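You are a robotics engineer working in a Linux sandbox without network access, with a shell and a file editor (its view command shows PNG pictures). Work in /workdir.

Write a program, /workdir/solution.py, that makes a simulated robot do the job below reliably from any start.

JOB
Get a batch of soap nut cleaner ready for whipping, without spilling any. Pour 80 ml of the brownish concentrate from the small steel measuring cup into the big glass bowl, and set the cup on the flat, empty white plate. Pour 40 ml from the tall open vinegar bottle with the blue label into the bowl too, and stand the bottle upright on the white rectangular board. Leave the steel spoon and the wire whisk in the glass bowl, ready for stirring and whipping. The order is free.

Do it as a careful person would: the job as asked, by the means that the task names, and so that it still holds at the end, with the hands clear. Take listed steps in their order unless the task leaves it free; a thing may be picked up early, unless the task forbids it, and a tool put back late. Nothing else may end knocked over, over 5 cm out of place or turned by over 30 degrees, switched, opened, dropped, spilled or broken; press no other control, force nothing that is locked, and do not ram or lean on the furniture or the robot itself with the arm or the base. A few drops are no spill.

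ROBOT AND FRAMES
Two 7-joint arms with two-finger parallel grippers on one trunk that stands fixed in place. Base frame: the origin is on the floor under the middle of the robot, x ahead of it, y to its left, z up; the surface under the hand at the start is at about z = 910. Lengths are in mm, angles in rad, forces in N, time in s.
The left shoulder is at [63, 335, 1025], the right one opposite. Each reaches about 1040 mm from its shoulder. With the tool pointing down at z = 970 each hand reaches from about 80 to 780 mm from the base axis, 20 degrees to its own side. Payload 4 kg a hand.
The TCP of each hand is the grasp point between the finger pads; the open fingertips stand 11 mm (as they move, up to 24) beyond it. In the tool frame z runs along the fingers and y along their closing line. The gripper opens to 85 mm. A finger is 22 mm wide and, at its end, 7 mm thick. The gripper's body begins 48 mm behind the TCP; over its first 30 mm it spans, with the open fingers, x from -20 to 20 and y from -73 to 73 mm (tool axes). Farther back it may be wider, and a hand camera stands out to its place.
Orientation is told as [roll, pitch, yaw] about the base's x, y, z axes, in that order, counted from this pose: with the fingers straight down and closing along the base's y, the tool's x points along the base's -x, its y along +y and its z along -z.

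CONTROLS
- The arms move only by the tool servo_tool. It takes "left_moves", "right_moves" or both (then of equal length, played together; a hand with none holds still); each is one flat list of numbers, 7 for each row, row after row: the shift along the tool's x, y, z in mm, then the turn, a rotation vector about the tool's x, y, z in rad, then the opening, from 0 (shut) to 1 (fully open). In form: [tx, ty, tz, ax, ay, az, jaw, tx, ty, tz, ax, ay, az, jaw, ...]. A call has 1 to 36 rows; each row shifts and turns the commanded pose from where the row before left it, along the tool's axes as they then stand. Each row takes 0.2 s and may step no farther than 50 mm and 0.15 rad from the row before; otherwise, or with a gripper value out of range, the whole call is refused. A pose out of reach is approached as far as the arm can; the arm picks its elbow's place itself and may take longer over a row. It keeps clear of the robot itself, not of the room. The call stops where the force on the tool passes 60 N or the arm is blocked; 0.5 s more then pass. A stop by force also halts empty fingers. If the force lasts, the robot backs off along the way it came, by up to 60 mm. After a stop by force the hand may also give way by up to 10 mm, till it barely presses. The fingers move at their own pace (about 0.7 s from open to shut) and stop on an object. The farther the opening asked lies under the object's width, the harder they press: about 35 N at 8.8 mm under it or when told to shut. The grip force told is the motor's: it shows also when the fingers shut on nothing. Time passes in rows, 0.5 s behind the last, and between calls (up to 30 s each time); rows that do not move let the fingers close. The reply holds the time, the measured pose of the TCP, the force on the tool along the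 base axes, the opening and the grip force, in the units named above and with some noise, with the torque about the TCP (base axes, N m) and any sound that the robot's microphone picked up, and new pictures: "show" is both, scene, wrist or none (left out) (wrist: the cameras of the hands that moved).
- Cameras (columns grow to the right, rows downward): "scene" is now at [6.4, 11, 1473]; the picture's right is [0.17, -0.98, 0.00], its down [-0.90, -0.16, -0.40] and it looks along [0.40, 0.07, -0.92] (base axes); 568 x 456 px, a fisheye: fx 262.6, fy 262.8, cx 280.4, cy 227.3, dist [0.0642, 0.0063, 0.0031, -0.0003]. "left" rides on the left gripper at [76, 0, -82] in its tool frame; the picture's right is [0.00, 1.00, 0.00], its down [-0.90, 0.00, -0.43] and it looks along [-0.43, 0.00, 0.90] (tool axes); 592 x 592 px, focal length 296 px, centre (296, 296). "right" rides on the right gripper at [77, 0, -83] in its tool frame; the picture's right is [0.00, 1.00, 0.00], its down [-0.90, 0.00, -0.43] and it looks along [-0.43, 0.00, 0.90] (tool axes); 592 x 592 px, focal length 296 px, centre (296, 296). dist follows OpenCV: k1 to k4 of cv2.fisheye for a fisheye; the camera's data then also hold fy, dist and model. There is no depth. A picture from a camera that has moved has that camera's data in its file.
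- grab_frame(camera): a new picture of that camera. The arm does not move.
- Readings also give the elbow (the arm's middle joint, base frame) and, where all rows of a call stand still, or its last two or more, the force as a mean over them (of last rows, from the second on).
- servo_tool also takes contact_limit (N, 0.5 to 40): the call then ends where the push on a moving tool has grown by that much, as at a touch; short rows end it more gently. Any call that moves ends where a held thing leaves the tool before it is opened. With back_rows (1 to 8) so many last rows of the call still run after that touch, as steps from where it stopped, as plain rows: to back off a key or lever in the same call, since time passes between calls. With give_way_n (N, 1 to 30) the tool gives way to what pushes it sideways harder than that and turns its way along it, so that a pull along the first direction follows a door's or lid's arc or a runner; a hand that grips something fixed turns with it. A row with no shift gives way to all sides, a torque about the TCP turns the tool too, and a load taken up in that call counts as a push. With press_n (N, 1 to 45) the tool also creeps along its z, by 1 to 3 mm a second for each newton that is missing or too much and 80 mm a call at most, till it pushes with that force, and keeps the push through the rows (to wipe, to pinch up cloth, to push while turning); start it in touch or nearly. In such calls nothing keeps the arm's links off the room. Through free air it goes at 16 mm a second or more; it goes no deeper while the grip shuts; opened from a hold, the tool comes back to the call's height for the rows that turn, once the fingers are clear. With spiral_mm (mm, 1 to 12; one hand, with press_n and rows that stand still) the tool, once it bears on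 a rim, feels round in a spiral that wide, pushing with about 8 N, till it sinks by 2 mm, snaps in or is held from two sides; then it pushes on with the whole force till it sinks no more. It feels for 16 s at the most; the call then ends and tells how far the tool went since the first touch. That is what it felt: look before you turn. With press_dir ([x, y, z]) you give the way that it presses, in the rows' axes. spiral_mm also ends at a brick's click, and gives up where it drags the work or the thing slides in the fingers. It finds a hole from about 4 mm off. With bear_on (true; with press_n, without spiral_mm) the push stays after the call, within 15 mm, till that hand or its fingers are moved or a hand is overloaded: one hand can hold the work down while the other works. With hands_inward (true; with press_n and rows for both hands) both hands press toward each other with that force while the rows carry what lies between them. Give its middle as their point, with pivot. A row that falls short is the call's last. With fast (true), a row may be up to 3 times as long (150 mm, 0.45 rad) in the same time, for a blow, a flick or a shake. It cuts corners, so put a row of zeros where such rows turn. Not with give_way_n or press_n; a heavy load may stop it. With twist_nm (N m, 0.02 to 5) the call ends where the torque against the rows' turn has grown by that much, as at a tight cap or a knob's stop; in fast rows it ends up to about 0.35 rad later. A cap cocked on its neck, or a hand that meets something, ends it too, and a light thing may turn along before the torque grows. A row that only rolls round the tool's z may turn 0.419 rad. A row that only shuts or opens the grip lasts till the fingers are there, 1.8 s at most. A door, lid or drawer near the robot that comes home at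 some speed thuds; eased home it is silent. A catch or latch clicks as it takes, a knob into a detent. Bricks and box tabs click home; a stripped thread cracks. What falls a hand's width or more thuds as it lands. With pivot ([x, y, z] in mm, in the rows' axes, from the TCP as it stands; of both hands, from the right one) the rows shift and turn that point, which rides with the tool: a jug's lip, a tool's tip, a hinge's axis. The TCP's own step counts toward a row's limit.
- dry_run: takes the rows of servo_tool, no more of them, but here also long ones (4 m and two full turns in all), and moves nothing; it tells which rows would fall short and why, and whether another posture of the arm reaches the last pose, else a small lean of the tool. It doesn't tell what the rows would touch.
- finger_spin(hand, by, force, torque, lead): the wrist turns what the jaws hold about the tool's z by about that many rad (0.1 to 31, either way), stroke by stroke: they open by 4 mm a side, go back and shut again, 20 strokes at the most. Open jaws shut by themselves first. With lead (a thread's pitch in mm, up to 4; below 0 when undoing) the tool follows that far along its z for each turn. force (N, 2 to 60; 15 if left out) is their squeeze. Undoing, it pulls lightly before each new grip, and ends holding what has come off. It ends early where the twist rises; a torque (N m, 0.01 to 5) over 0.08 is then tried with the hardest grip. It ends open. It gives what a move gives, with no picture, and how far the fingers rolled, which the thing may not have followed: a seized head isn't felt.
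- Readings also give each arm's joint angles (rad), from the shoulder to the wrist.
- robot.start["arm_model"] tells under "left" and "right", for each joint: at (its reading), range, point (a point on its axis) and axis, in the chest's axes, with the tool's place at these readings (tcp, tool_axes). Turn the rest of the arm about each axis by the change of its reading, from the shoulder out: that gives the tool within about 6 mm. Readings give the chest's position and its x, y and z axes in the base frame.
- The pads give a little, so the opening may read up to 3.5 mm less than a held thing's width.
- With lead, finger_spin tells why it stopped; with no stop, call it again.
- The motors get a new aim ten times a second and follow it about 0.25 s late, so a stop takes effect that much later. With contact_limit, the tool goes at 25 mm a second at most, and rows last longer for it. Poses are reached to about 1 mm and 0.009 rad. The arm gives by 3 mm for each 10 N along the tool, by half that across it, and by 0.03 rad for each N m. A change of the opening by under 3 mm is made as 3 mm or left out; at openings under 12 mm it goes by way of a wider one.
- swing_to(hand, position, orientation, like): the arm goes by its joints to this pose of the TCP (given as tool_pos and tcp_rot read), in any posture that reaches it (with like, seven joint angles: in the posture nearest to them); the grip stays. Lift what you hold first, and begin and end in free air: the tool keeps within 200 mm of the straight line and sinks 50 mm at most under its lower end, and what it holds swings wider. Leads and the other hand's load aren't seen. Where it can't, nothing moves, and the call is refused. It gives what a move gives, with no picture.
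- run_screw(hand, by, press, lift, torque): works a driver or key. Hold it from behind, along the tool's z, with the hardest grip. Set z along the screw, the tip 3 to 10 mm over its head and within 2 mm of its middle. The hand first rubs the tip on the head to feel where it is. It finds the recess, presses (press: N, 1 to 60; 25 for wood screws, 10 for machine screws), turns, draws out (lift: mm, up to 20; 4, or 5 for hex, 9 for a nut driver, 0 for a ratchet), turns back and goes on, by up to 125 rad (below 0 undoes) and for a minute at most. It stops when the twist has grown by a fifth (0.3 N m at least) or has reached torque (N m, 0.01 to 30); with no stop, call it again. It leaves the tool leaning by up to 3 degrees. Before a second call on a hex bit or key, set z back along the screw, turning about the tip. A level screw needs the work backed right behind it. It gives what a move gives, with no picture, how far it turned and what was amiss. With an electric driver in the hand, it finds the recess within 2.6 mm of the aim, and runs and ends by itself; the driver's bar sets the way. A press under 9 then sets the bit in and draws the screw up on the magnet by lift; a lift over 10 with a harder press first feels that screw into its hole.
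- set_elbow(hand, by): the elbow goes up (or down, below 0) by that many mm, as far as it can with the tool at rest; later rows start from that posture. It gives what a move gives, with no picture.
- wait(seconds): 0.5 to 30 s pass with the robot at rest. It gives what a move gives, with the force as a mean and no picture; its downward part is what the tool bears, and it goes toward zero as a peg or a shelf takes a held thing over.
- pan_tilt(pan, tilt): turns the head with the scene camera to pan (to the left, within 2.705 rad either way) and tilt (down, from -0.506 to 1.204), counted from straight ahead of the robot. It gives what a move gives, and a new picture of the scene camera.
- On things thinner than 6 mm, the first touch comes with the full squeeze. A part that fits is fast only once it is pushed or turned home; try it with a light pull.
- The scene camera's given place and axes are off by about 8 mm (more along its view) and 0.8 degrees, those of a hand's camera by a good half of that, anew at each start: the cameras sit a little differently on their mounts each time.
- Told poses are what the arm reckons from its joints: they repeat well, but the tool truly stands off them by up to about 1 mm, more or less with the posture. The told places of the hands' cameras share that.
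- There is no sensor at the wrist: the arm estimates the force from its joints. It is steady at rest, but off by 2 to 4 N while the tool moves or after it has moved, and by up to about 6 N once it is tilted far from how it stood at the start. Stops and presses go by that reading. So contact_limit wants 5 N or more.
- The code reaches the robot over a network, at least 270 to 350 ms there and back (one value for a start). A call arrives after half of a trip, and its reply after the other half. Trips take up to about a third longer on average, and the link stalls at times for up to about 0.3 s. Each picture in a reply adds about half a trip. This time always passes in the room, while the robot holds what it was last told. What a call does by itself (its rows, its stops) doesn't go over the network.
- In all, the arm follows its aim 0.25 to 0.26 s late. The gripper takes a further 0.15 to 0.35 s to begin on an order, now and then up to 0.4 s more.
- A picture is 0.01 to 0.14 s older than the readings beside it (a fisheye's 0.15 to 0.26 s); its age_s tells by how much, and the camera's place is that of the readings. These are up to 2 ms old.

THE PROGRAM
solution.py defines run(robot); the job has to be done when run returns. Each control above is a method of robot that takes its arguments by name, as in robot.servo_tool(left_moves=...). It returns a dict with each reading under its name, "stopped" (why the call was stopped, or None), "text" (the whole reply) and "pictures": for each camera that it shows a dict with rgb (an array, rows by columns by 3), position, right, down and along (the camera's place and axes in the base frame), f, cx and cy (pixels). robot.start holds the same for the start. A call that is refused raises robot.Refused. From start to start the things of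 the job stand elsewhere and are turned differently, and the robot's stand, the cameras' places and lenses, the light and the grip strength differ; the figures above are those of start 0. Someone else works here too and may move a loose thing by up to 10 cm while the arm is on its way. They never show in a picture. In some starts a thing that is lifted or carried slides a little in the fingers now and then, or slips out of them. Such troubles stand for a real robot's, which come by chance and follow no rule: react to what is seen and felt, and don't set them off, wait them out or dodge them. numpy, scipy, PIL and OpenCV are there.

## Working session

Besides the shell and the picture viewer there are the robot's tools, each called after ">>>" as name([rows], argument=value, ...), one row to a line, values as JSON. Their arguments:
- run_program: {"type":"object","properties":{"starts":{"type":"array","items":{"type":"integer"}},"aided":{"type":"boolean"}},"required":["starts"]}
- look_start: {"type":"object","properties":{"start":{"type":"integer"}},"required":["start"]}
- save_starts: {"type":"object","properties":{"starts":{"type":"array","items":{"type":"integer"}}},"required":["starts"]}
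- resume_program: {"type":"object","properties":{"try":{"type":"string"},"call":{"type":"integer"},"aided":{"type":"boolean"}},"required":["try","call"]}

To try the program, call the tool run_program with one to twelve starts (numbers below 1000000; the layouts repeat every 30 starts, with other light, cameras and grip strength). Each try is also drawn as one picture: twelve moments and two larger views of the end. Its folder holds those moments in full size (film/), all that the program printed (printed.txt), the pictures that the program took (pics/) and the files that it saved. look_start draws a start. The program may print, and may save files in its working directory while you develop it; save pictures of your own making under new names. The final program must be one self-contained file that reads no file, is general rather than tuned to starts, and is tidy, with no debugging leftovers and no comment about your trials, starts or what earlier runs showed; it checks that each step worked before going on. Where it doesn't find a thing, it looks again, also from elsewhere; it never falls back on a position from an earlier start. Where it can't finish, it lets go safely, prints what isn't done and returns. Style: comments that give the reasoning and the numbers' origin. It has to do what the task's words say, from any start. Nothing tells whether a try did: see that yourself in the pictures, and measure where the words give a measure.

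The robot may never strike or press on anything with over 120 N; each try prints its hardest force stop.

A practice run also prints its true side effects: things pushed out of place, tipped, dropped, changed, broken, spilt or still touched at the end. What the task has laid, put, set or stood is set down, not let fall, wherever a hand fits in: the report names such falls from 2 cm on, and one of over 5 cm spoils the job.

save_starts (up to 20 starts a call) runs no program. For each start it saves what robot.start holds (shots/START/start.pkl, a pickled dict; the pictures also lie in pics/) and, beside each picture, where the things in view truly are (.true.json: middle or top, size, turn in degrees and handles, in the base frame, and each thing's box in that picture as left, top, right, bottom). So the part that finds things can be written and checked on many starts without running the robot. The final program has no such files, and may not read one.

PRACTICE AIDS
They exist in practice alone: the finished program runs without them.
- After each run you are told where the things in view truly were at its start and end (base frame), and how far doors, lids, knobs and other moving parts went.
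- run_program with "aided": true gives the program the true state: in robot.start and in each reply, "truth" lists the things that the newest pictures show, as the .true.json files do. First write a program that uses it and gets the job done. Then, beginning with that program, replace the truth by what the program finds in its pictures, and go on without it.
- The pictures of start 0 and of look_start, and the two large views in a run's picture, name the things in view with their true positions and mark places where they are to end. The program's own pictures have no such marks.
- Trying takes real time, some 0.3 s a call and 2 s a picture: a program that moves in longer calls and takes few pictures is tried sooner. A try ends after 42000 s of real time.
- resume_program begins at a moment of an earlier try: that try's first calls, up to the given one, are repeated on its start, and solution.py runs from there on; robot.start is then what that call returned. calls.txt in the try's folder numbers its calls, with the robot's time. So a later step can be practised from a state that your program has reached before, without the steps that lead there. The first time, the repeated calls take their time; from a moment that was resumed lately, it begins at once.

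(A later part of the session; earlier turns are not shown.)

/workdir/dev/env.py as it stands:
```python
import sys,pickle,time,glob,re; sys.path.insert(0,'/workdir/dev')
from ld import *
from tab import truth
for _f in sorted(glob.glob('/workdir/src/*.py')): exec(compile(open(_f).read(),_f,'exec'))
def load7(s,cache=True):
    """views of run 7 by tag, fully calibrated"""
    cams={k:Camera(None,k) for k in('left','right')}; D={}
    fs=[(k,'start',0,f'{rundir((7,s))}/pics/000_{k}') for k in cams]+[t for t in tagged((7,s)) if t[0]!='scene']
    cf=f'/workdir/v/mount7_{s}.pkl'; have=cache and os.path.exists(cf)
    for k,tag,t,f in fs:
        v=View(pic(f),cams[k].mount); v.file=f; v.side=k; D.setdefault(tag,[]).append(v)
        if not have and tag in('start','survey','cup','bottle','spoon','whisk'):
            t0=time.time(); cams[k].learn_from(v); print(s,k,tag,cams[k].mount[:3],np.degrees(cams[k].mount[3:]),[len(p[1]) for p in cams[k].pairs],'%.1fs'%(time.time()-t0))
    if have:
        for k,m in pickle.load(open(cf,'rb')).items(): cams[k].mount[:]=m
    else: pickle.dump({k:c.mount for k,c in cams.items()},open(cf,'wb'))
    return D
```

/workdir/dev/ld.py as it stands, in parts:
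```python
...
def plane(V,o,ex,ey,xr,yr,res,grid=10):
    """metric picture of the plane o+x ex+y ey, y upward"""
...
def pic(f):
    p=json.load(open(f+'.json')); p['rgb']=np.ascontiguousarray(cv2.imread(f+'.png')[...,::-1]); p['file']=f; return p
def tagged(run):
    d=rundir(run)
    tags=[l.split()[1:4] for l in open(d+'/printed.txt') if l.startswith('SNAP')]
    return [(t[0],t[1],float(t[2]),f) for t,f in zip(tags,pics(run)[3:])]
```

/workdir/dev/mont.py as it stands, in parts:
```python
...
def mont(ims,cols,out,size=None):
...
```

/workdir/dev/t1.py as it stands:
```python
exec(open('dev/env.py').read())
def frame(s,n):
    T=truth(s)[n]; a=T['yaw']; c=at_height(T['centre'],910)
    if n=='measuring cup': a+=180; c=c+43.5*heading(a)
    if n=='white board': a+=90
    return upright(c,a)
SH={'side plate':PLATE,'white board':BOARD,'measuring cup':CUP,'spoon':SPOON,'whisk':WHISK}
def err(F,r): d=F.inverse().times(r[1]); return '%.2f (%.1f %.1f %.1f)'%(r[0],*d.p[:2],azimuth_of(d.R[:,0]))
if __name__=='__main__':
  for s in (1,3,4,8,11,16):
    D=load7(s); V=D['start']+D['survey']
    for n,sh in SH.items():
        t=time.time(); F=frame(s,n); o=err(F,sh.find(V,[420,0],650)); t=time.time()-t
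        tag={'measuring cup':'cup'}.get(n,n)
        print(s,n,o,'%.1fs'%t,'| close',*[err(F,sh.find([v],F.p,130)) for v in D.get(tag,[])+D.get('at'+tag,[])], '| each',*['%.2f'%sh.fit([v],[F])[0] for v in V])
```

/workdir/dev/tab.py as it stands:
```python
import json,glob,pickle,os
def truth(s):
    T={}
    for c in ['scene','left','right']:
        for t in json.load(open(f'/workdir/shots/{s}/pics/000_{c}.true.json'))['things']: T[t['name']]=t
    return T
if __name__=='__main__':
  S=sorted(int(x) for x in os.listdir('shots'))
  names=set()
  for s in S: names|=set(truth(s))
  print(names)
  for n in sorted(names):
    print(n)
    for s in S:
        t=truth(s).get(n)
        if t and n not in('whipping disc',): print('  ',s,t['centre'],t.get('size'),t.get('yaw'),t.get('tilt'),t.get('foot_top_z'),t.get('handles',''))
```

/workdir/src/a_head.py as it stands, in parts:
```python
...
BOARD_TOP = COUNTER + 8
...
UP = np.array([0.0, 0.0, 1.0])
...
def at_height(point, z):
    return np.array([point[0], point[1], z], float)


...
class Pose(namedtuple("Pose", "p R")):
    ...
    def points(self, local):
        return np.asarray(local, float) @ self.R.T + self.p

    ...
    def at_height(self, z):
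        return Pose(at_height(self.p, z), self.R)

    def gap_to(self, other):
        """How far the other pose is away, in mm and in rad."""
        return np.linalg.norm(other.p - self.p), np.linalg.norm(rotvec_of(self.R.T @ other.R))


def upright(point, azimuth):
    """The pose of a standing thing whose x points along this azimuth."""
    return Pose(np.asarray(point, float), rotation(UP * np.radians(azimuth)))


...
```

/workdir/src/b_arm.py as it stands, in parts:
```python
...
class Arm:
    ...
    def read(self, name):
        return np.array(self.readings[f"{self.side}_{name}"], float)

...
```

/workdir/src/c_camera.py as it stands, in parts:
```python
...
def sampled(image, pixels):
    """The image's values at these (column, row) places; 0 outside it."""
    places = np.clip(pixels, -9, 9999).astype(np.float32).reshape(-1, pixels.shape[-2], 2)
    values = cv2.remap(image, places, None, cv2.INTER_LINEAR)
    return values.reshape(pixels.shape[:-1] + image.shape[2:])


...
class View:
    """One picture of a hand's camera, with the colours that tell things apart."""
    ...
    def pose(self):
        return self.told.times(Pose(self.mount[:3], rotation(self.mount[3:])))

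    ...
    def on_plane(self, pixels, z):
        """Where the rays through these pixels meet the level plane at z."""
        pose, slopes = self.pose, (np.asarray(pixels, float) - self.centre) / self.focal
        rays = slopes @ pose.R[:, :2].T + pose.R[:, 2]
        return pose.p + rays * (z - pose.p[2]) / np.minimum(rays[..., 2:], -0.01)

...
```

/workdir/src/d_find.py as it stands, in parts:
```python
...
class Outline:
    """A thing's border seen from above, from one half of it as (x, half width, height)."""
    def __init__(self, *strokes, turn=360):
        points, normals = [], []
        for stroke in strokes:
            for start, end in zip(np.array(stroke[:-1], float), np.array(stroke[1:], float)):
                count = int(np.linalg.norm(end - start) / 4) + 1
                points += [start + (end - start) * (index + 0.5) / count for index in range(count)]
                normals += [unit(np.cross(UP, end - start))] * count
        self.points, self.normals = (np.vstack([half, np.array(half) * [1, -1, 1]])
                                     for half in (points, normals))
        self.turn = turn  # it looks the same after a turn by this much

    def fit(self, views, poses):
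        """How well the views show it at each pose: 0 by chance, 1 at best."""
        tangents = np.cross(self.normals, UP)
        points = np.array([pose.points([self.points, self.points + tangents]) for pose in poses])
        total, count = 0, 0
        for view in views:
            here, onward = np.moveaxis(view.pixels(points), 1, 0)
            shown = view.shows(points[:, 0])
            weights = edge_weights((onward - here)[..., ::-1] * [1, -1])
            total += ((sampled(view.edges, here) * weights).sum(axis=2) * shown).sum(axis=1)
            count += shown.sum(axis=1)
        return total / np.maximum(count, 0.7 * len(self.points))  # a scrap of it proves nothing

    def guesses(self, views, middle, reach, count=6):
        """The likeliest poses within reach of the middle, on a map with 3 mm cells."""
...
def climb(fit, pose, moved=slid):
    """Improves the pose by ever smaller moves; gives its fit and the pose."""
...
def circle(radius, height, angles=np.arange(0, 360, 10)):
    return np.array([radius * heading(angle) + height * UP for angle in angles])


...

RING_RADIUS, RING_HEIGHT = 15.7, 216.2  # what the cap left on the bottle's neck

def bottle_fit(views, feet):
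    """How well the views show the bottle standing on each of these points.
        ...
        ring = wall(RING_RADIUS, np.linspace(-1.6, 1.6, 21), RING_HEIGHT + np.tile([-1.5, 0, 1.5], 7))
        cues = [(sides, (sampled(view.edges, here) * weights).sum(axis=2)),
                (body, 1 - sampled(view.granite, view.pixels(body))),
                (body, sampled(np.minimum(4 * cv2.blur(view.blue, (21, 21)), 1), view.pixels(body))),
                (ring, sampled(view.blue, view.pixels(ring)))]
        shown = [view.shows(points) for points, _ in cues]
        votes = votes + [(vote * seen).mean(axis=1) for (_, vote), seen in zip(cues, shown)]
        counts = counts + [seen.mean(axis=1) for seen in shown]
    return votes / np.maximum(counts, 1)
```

```bash
cd /workdir; python - <<'EOF'
s=open('src/d_find.py').read()
s=s.replace("count = int(np.linalg.norm(end - start) / 4) + 1","count = int(np.linalg.norm(end - start) / 5) + 2  # short edges weigh more")
s=s.replace('''            total += ((sampled(view.edges, here) * weights).sum(axis=2) * shown).sum(axis=1)
            count += shown.sum(axis=1)
        return total / np.maximum(count, 0.7 * len(self.points))  # a scrap of it proves nothing
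''','''            total += ((sampled(view.edges, here) * weights).sum(axis=2) * shown) @ self.halves
            count += shown @ self.halves
        # A scrap of it proves nothing, and nor does one half: a cord looks like a handle.
        halves = total / np.maximum(count, 0.7 * self.halves.sum(axis=0))
        return (halves.mean(axis=1) + halves.min(axis=1)) / 2
''').replace('''        self.turn = turn''','''        front = self.points[:, 0] > np.median(self.points[:, 0])
        self.halves = np.float32([front, ~front]).T
        self.turn = turn''')
a=s.index('WHISK = '); b=s.index('RING_RADIUS,')
s=s[:a]+'''WHISK = Outline([(-133, 0, 10), (-133, 3, 10), (-133, 6, 10), (-132, 10.2, 10), (-95, 10.2, 13),
                 (-60, 10.2, 15), (-25, 10.2, 18), (-18, 8.5, 18), (-17, 4.5, 18), (20, 9.5, 21),
                 (60, 19, 24), (85, 24.5, 26), (103, 26, 27), (120, 24, 28), (135, 16, 29), (143, 5, 30)],
                [(20, 6, 21), (60, 13, 24), (85, 17, 26), (110, 17, 27)])

'''+s[b:]
open('src/d_find.py','w').write(s)
EOF
cat > dev/t2.py <<'EOF'
exec(open('dev/t1.py').read().split("if __name__")[0])
for s in (1,3,4,8,11,16):
    D=load7(s); V=D['start']+D['survey']
    for n in ('spoon','whisk'):
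        sh=SH[n]; F=frame(s,n); VL=[v for v in V if v.side=='left']
        R=sorted([climb(lambda p:sh.fit(VL,p),g) for g in sh.guesses(VL,[330,320],300)],key=lambda r:-r[0])
        R2=sorted([climb(lambda p:sh.fit(D[n],p),g) for g in sh.guesses(D[n],F.p,130)],key=lambda r:-r[0])
        ok=lambda r:r[1].gap_to(F)[0]<25 and r[1].gap_to(F)[1]<.2
        print(s,n,err(F,R[0]),'false',[err(F,r) for r in R if not ok(r)][:1],'| close',err(F,R2[0]),[err(F,r) for r in R2 if not ok(r)][:1])
    b=at_height(truth(s)['vinegar bottle']['centre'],910); t=time.time()
    G=np.array([[x,y,910.] for x in range(100,620,6) for y in range(-250,500,6)]); v=bottle_fit(V,G); tot=v.sum(0); i=tot.argmax(); far=np.linalg.norm(G-b,axis=1)>35; j=np.where(far,tot,-1).argmax()
    print(s,'bottle',(G[i]-b)[:2],v[:,i],'false',(G[j]-b)[:2],v[:,j],'%.1fs'%(time.time()-t))
    G=b+np.array([[x,y,0.] for x in range(-120,120,2) for y in range(-120,120,2)]); v=bottle_fit(D['bottle'],G); tot=v.sum(0); i=tot.argmax(); far=np.linalg.norm(G-b,axis=1)>15; j=np.where(far,tot,-1).argmax()
    print(s,'   close',(G[i]-b)[:2],v[:,i],'false',(G[j]-b)[:2],v[:,j])
EOF
python dev/t2.py
```

```text
1 spoon 0.63 (-0.8 0.4 -0.1) false ['0.36 (-92.0 106.8 -162.9)'] | close 0.75 (-0.9 0.0 -0.1) ['0.44 (-78.3 112.8 -160.1)']
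1 whisk 0.46 (0.0 -2.2 1.0) false ['0.31 (9.0 -6.2 -177.9)'] | close 0.32 (6.9 -1.0 -170.1) ['0.32 (6.9 -1.0 -170.1)']
1 bottle [-2. -3.] [0.4  0.86 0.23 0.35] false [244. 357.] [0.32 1.   0.   0.  ] 0.7s
1    close [0. 2.] [0.49 0.8  0.5  0.55] false [ -2. -18.] [0.42 0.8  0.66 0.01]
3 spoon 0.65 (-1.4 -0.8 1.4) false ['0.36 (-204.4 -117.8 -157.1)'] | close 0.65 (-1.2 -0.7 0.6) ['0.27 (-12.4 -1.4 -167.9)']
3 whisk 0.44 (-3.5 -1.9 1.9) false ['0.33 (-33.6 109.0 157.6)'] | close 0.30 (-12.4 -4.6 -170.4) ['0.30 (-12.4 -4.6 -170.4)']
3 bottle [-2.  5.] [0.4  0.71 0.25 0.15] false [232. 161.] [0.25 0.99 0.   0.  ] 0.6s
3    close [0. 0.] [0.65 0.76 0.17 0.58] false [ 8. 14.] [0.5  0.76 0.22 0.02]
4 spoon 0.67 (-0.8 -0.7 0.4) false ['0.35 (28.8 -103.9 -2.7)'] | close 0.68 (-0.1 -0.4 -0.0) ['0.40 (-69.0 -103.8 179.0)']
4 whisk 0.48 (-4.2 -1.9 -0.1) false ['0.33 (-4.1 -4.5 -170.7)'] | close 0.50 (3.4 -2.6 -0.1) ['0.39 (23.4 2.3 171.7)']
4 bottle [ 1. -2.] [0.63 0.89 0.28 0.37] false [229. -62.] [0.44 1.   0.   0.  ] 0.6s
4    close [2. 0.] [0.69 0.83 0.54 0.68] false [ -6. -14.] [0.35 0.85 0.59 0.03]
8 spoon 0.68 (0.0 -0.5 0.0) false ['0.38 (-108.8 -47.3 -91.7)'] | close 0.77 (-1.0 -0.5 0.1) ['0.35 (-99.8 -2.8 -89.3)']
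8 whisk 0.50 (0.0 -3.0 0.4) false ['0.34 (1.2 2.8 -171.1)'] | close 0.55 (-0.7 -0.2 1.6) ['0.34 (17.2 -0.1 -169.3)']
8 bottle [-2.  3.] [0.56 0.88 0.23 0.23] false [ 208. -237.] [0.44 1.   0.   0.  ] 0.5s
8    close [ 0. -2.] [0.73 0.91 0.03 0.55] false [-2. 16.] [0.49 0.96 0.03 0.04]
11 spoon 0.71 (-0.4 -1.1 -0.6) false ['0.33 (398.9 122.6 -151.9)'] | close 0.75 (-0.2 -0.7 -0.4) ['0.25 (-1.6 -0.0 176.0)']
11 whisk 0.40 (-3.8 0.0 1.7) false ['0.27 (2.8 1.1 -173.7)'] | close 0.51 (-1.0 -0.2 1.1) ['0.32 (6.8 -0.9 -168.6)']
11 bottle [1. 0.] [0.61 0.93 0.34 0.65] false [-89. 276.] [0.59 0.99 0.   0.  ] 0.6s
11    close [2. 0.] [0.64 0.89 0.5  0.59] false [ 8. 16.] [0.53 0.85 0.38 0.02]
16 spoon 0.65 (-3.0 -0.6 -0.4) false ['0.33 (256.8 16.1 160.1)'] | close 0.54 (-1.6 -0.6 0.4) ['0.26 (-0.6 0.4 168.4)']
16 whisk 0.43 (-5.0 1.5 0.4) false ['0.32 (-8.1 -0.5 -170.3)'] | close 0.52 (-1.0 0.0 1.1) ['0.33 (14.0 3.0 -171.6)']
16 bottle [ 1. -3.] [0.59 0.94 0.42 0.39] false [-89. 153.] [0.31 1.   0.   0.  ] 0.6s
16    close [0. 0.] [0.7  0.93 0.22 0.55] false [ 2. 24.] [0.52 0.92 0.27 0.  ]
```

```bash
cd /workdir; python - <<'EOF'
s=open('src/d_find.py').read()
s=s.replace('''        front = self.points[:, 0] > np.median(self.points[:, 0])
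        self.halves = np.float32([front, ~front]).T
''','''        x, y, _ = self.points.T
        self.quarters = np.eye(4)[2 * (x > np.median(x)) + (y > 0)]
''').replace("self.halves","self.quarters").replace("halves = total","quarters = total").replace("(halves.mean(axis=1) + halves.min(axis=1))","(quarters.mean(axis=1) + quarters.min(axis=1))").replace("and nor does one half: a cord looks like a handle.","and each quarter must fit: a cord looks like a handle.")
s=s.replace('''    return votes / np.maximum(counts, 1)
''','''    sides, grey, label, ring = votes / np.maximum(counts, 1)
    return (np.maximum(sides, 0) * grey * (label + 2 * ring) / 2) ** (1 / 3)
''')
open('src/d_find.py','w').write(s)
s=open('dev/t2.py').read()
s=s.replace("tot=v.sum(0)","tot=v; v=v[None]")
open('dev/t2.py','w').write(s)
EOF
python dev/t2.py; python - <<'EOF'
exec(open('/workdir/dev/t1.py').read().split("if __name__")[0])
ims=[]
for s in (1,3,4,8,11,16):
    D=load7(s); F=frame(s,'whisk')
    for v in (D['survey'][0],D['whisk'][0]):
        v.px=v.pixels; a=plane(v,F.p+UP*20,F.R[:,0],F.R[:,1],(-160,160),(-36,36),.7,0)
        v.rgb=np.dstack([v.granite*255]*3); ims+=[a,plane(v,F.p+UP*20,F.R[:,0],F.R[:,1],(-160,160),(-36,36),.7,0)]
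mont(ims,4,'/workdir/v/a.png')
EOF
```

```text
1 spoon 0.62 (-0.6 0.6 0.0) false ['0.34 (-92.3 106.9 -162.7)'] | close 0.75 (-0.9 0.0 0.0) ['0.42 (-77.7 112.7 -160.0)']
1 whisk 0.45 (0.0 -2.2 0.9) false ['0.26 (15.8 1.7 178.4)'] | close 0.24 (-74.1 -6.5 -7.9) ['0.24 (-74.1 -6.5 -7.9)']
1 bottle [-2. -3.] [0.55] false [ 382. -147.] [0.29] 0.6s
1    close [0. 2.] [0.68] false [ -2. -18.] [0.48]
3 spoon 0.64 (-1.2 -0.8 1.6) false ['0.34 (-204.5 -117.7 -157.0)'] | close 0.64 (-1.2 -0.7 0.7) ['0.21 (-12.5 -1.8 -168.1)']
3 whisk 0.43 (-1.5 -1.3 2.0) false ['0.25 (-36.7 111.3 157.6)'] | close 0.22 (-4.2 -1.2 -173.6) ['0.22 (-4.2 -1.2 -173.6)']
3 bottle [-2. -1.] [0.44] false [-14.  53.] [0.2] 0.7s
3    close [0. 0.] [0.69] false [ 8. 16.] [0.36]
4 spoon 0.67 (-0.8 -0.7 0.4) false ['0.32 (-56.7 -106.6 -175.7)'] | close 0.67 (-0.6 -0.2 0.1) ['0.36 (-69.2 -103.2 179.4)']
4 whisk 0.46 (-3.7 -1.9 -0.1) false ['0.30 (-6.4 -0.7 -172.6)'] | close 0.50 (4.0 1.2 1.6) ['0.32 (24.1 2.4 171.7)']
4 bottle [ 1. -2.] [0.66] false [-23.  28.] [0.2] 0.6s
4    close [2. 0.] [0.82] false [ 8. 14.] [0.49]
8 spoon 0.66 (-0.3 0.0 0.3) false ['0.36 (-109.0 -47.2 -91.3)'] | close 0.77 (-1.0 -0.5 0.3) ['0.35 (-100.2 -2.7 -90.3)']
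8 whisk 0.49 (0.0 -3.0 -0.1) false ['0.26 (3.1 8.4 -176.3)'] | close 0.49 (-3.0 -0.0 1.3) ['0.27 (19.3 -8.0 11.7)']
8 bottle [-2.  3.] [0.55] false [22. 39.] [0.19] 0.6s
8    close [ 0. -2.] [0.72] false [10. 14.] [0.3]
11 spoon 0.71 (-0.2 -0.8 -0.6) false ['0.30 (115.6 152.6 121.4)'] | close 0.75 (-0.2 -0.7 -0.3) ['0.24 (-1.7 -0.8 175.4)']
11 whisk 0.39 (-3.0 0.3 1.7) false ['0.20 (-16.6 -4.4 172.6)'] | close 0.48 (2.5 -0.8 0.9) ['0.22 (7.1 -1.1 -168.6)']
11 bottle [1. 0.] [0.77] false [-17.  54.] [0.25] 0.5s
11    close [2. 2.] [0.78] false [ 8. 16.] [0.46]
16 spoon 0.64 (-3.5 -0.4 -0.1) false ['0.29 (256.5 16.2 160.3)'] | close 0.54 (-1.6 -0.6 0.6) ['0.22 (-79.8 -1.3 177.6)']
16 whisk 0.41 (-4.9 -0.2 -0.4) false ['0.21 (6.6 5.7 -173.0)'] | close 0.45 (4.0 -0.3 0.1) ['0.26 (-10.6 -0.9 -178.7)']
16 bottle [ 1. -3.] [0.69] false [ 397. -255.] [0.28] 0.6s
16    close [0. 0.] [0.75] false [ 2. 16.] [0.41]
```

View /workdir/v/a.png

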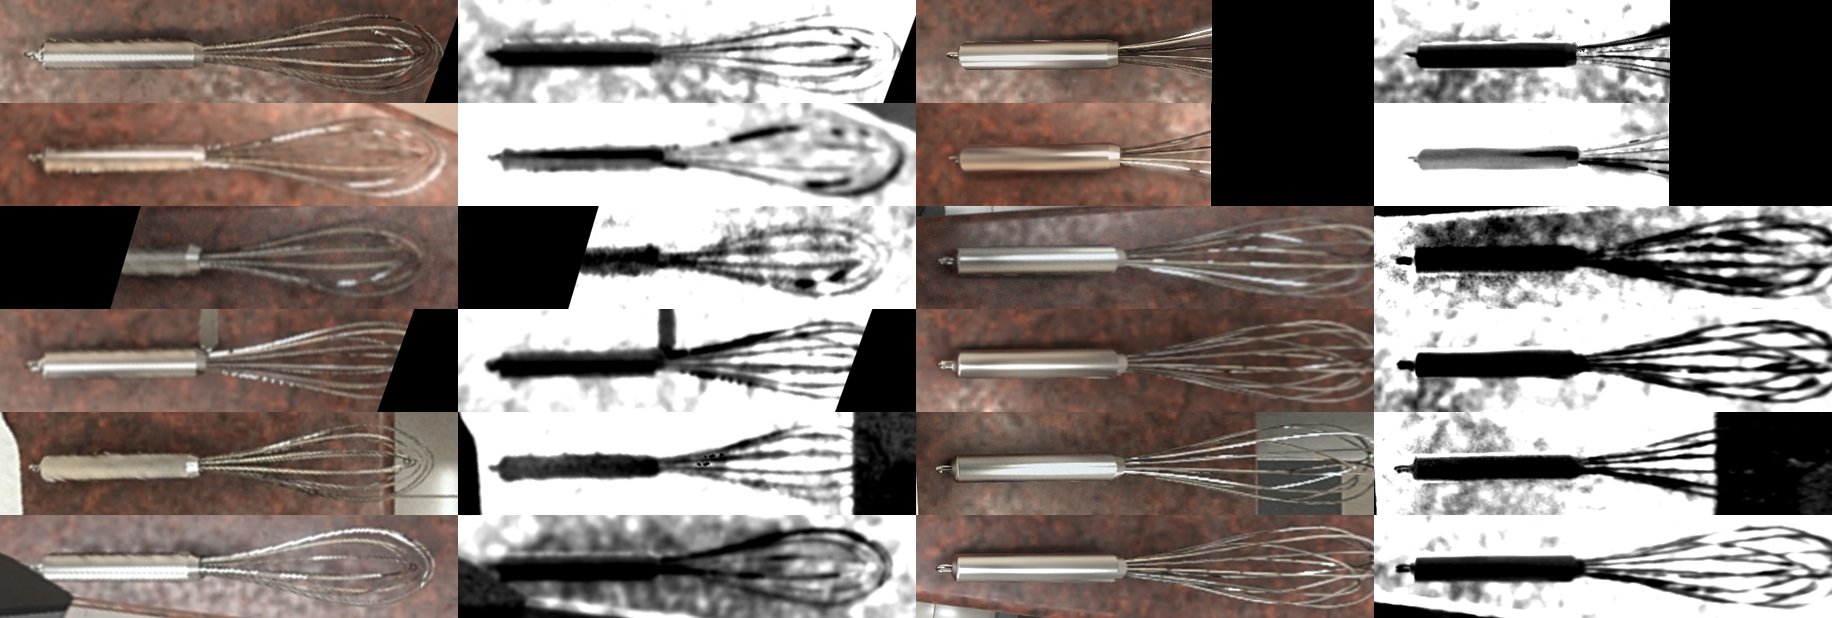

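```bash
cd /workdir; cat >> src/d_find.py <<'EOF'
def find_bottle(views, middle, reach):
    """The best fit and the pose of a bottle that stands as high as the middle."""
    grid = np.arange(-reach, reach + 1, 5)
    feet = np.array(middle) + np.array([[x, y, 0.0] for x in grid for y in grid])
    scores = np.concatenate([bottle_fit(views, part) for part in np.array_split(feet, 8)])
    return climb(lambda poses: bottle_fit(views, [pose.p for pose in poses]),
                 upright(feet[scores.argmax()], 0))


# The bowl's inner radius at heights over the board.  It comes from watching the
# surface widen while weighed amounts were added.
BOWL_HEIGHTS = np.arange(15, 60, 0.05)
BOWL_RADII = np.interp(BOWL_HEIGHTS, [15, 30.0, 33.9, 36.5, 60], [73, 88.03, 91.35, 92.92, 104])
BOWL_VOLUMES = np.cumsum(np.pi * BOWL_RADII ** 2 * 0.05) / 1000
Surface = namedtuple("Surface", "middle volume roughness")


def find_surface(view):
    """The liquid in the bowl, from a circle fitted to its border, or None.

    One pixel of radius is some 20 ml, so the border is placed within its pixel
    on 360 spokes.  Blue over red is used as it does not change with shadows.
    """
    z = BOARD_TOP + 32
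    depth = ndimage.distance_transform_edt(np.pad(ndimage.binary_fill_holes(view.tan), 1))
    middle, radius = view.on_plane(np.unravel_index(depth.argmax(), depth.shape)[::-1], z), 90
    spokes = circle(1, 0, range(360))
    paleness = view.rgb[..., 2] / (view.rgb[..., 0] + 1.0)
    for span in (35, 15, 6, 3.5):
        pixels = view.pixels(middle + spokes[:, None] * (radius + np.linspace(-span, span, 57))[:, None])
        profile = ndimage.map_coordinates(paleness, [pixels[..., 1], pixels[..., 0]], order=1)
        inner, outer = profile[:, :6].mean(axis=1), profile[:, -6:].mean(axis=1)
        rise = outer - inner
        good = rise > max(0.1, 0.6 * np.percentile(rise, 80))
        if good.sum() < 120:
            return None
        inside = 0.5 + ((inner + outer)[good, None] / 2 - profile[good]) / (0.4 * rise[good, None])
        border = radius + span * (2 * np.clip(inside, 0, 1).mean(axis=1) - 1)
        terms, weights = spokes[good] + UP, np.ones(len(border))
        for _ in range(10):  # the vessel and its stream cross some spokes
            fit = np.linalg.lstsq(terms * weights[:, None], border * weights, rcond=None)[0]
            misses = np.abs(border - terms @ fit)
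            weights = (1 + (misses / (2 * np.median(misses) + 0.01)) ** 4) ** -0.5
        middle, radius = middle + fit * [1, 1, 0], fit[2]
    # The true surface is where the cone of sight is as wide as the bowl.
    eye = view.pose.p
    shrink = (eye[2] - BOARD_TOP - BOWL_HEIGHTS) / (eye[2] - z)
    height = np.interp(radius, BOWL_RADII / shrink, BOWL_HEIGHTS)
    if np.median(misses) > 1.5 or not BOWL_HEIGHTS[0] < height < BOWL_HEIGHTS[-1]:
        return None
    return Surface(view.on_plane(view.pixels(middle), BOARD_TOP + height),
                   np.interp(height, BOWL_HEIGHTS, BOWL_VOLUMES), (np.median(misses),good.sum()))


EOF
cat > dev/t3.py <<'EOF'
exec(open('dev/env.py').read())
for s in (1,3,4,8,11,16):
    D=load7(s); c=np.array(truth(s)['glass bowl']['centre'])
    print(s,[(None if r is None else ((r.middle-c)[:2].round(1).tolist(),round(r.volume,1),np.round(r.roughness,2).tolist())) for r in map(find_surface,D['start']+D['survey'])])
mL=np.r_[-3.65,2.96,-11.64,np.radians([0.09,-0.02,0.09])]
v0=None;o=[]
for c,tag,t,f in tagged(6):
    if c=='left':
        r=find_surface(View(pic(f),mL))
        if tag=='watch': v0=r.volume; print(v0)
        o.append(f'{tag} {t:.0f}s '+('None' if r is None else '%.1f (%.2f %d)'%(r.volume-(v0 or 0),*r.roughness)))
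print(' | '.join(o))
EOF
python dev/t3.py | sed 's/np.float64//g'
```

```text
1 [([-0.1, -0.5], (304.2), [0.08, 285.0]), None, None, ([-0.3, -0.4], (304.1), [0.06, 301.0]), None, ([0.5, 0.6], (299.1), [0.06, 253.0])]
3 [([-0.8, 0.8], (298.7), [0.12, 288.0]), None, None, ([-1.0, 0.8], (295.3), [0.06, 266.0]), None, ([1.8, -1.9], (308.3), [0.09, 273.0])]
4 [([13.3, -0.4], (176.7), [0.32, 184.0]), None, None, ([0.2, -1.1], (295.2), [0.08, 242.0]), None, ([0.9, 0.2], (300.4), [0.07, 257.0])]
8 [([0.2, -0.5], (297.0), [0.1, 245.0]), None, None, ([-0.2, -0.4], (296.8), [0.07, 242.0]), None, ([-0.3, -0.6], (298.0), [0.07, 257.0])]
11 [([0.5, -0.4], (306.7), [0.21, 295.0]), None, None, ([1.0, -0.4], (302.1), [0.06, 240.0]), None, ([0.3, 1.2], (302.4), [0.07, 259.0])]
16 [([4.3, -1.7], (275.9), [0.09, 179.0]), None, None, ([1.2, -1.7], (308.7), [0.07, 305.0]), None, ([0.4, -0.1], (294.7), [0.05, 251.0])]
304.4756905103654
cal 5s 300.9 (0.07 360) | cal 8s 305.4 (0.07 360) | watch 11s 0.0 (0.05 360) | c0 60s -0.3 (0.05 360) | c20 64s -0.7 (0.05 360) | c20w 69s -0.9 (0.04 360) | c28 72s -0.7 (0.05 360) | c28w 77s -0.8 (0.04 360) | c34 79s 9.7 (0.06 346) | c34w 84s 5.3 (0.05 347) | c40 87s 10.2 (0.16 356) | c40w 92s 21.5 (0.05 354) | c46 94s 40.2 (0.22 359) | c46 94s 42.9 (0.22 350) | c46w 100s 45.6 (0.05 356) | c52 103s 64.1 (0.59 360) | c52w 108s 60.9 (0.05 357) | c58 110s 66.0 (0.10 349) | c58 110s 69.1 (0.21 359) | c58w 116s 71.5 (0.06 359) | c64 118s 77.0 (0.09 355) | c64w 124s 81.4 (0.07 359) | c70 126s 85.7 (0.08 360) | c70w 131s 89.3 (0.07 359) | c80 134s 99.5 (0.28 360) | c80w 139s 97.7 (0.06 360) | b70 224s 98.5 (0.05 360) | b80 226s 98.4 (0.06 360) | b80w 234s 98.5 (0.05 360) | b85 236s 98.4 (0.05 360) | b85w 243s 98.5 (0.05 360) | b87 245s 98.3 (0.06 360) | b87w 252s 98.0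 (0.06 360) | b88 254s 98.3 (0.05 360) | b88w 261s 98.1 (0.05 360) | b89 262s 98.5 (0.05 360) | b89w 270s 98.3 (0.06 360) | b90 271s 98.3 (0.05 360) | b90 271s 98.6 (0.05 360) | b90 275s 99.3 (0.05 347) | b90w 282s 100.3 (0.05 345) | b91 284s 100.8 (0.05 346) | b91 284s 102.0 (0.06 347) | b91 288s 102.8 (0.08 344) | b91w 295s 107.7 (0.07 350) | b92 297s 109.6 (0.06 348) | b92 297s 105.4 (0.08 357) | b92 301s 118.6 (0.09 351) | b92w 308s 126.6 (0.07 348) | b93 309s 128.9 (0.07 348) | b93w 317s 138.8 (0.06 354) | b95 319s 144.5 (0.09 351) | b95w 326s 166.6 (0.10 358) | end 338s 168.2 (0.06 360) | cal 368s 170.9 (0.05 360)
```

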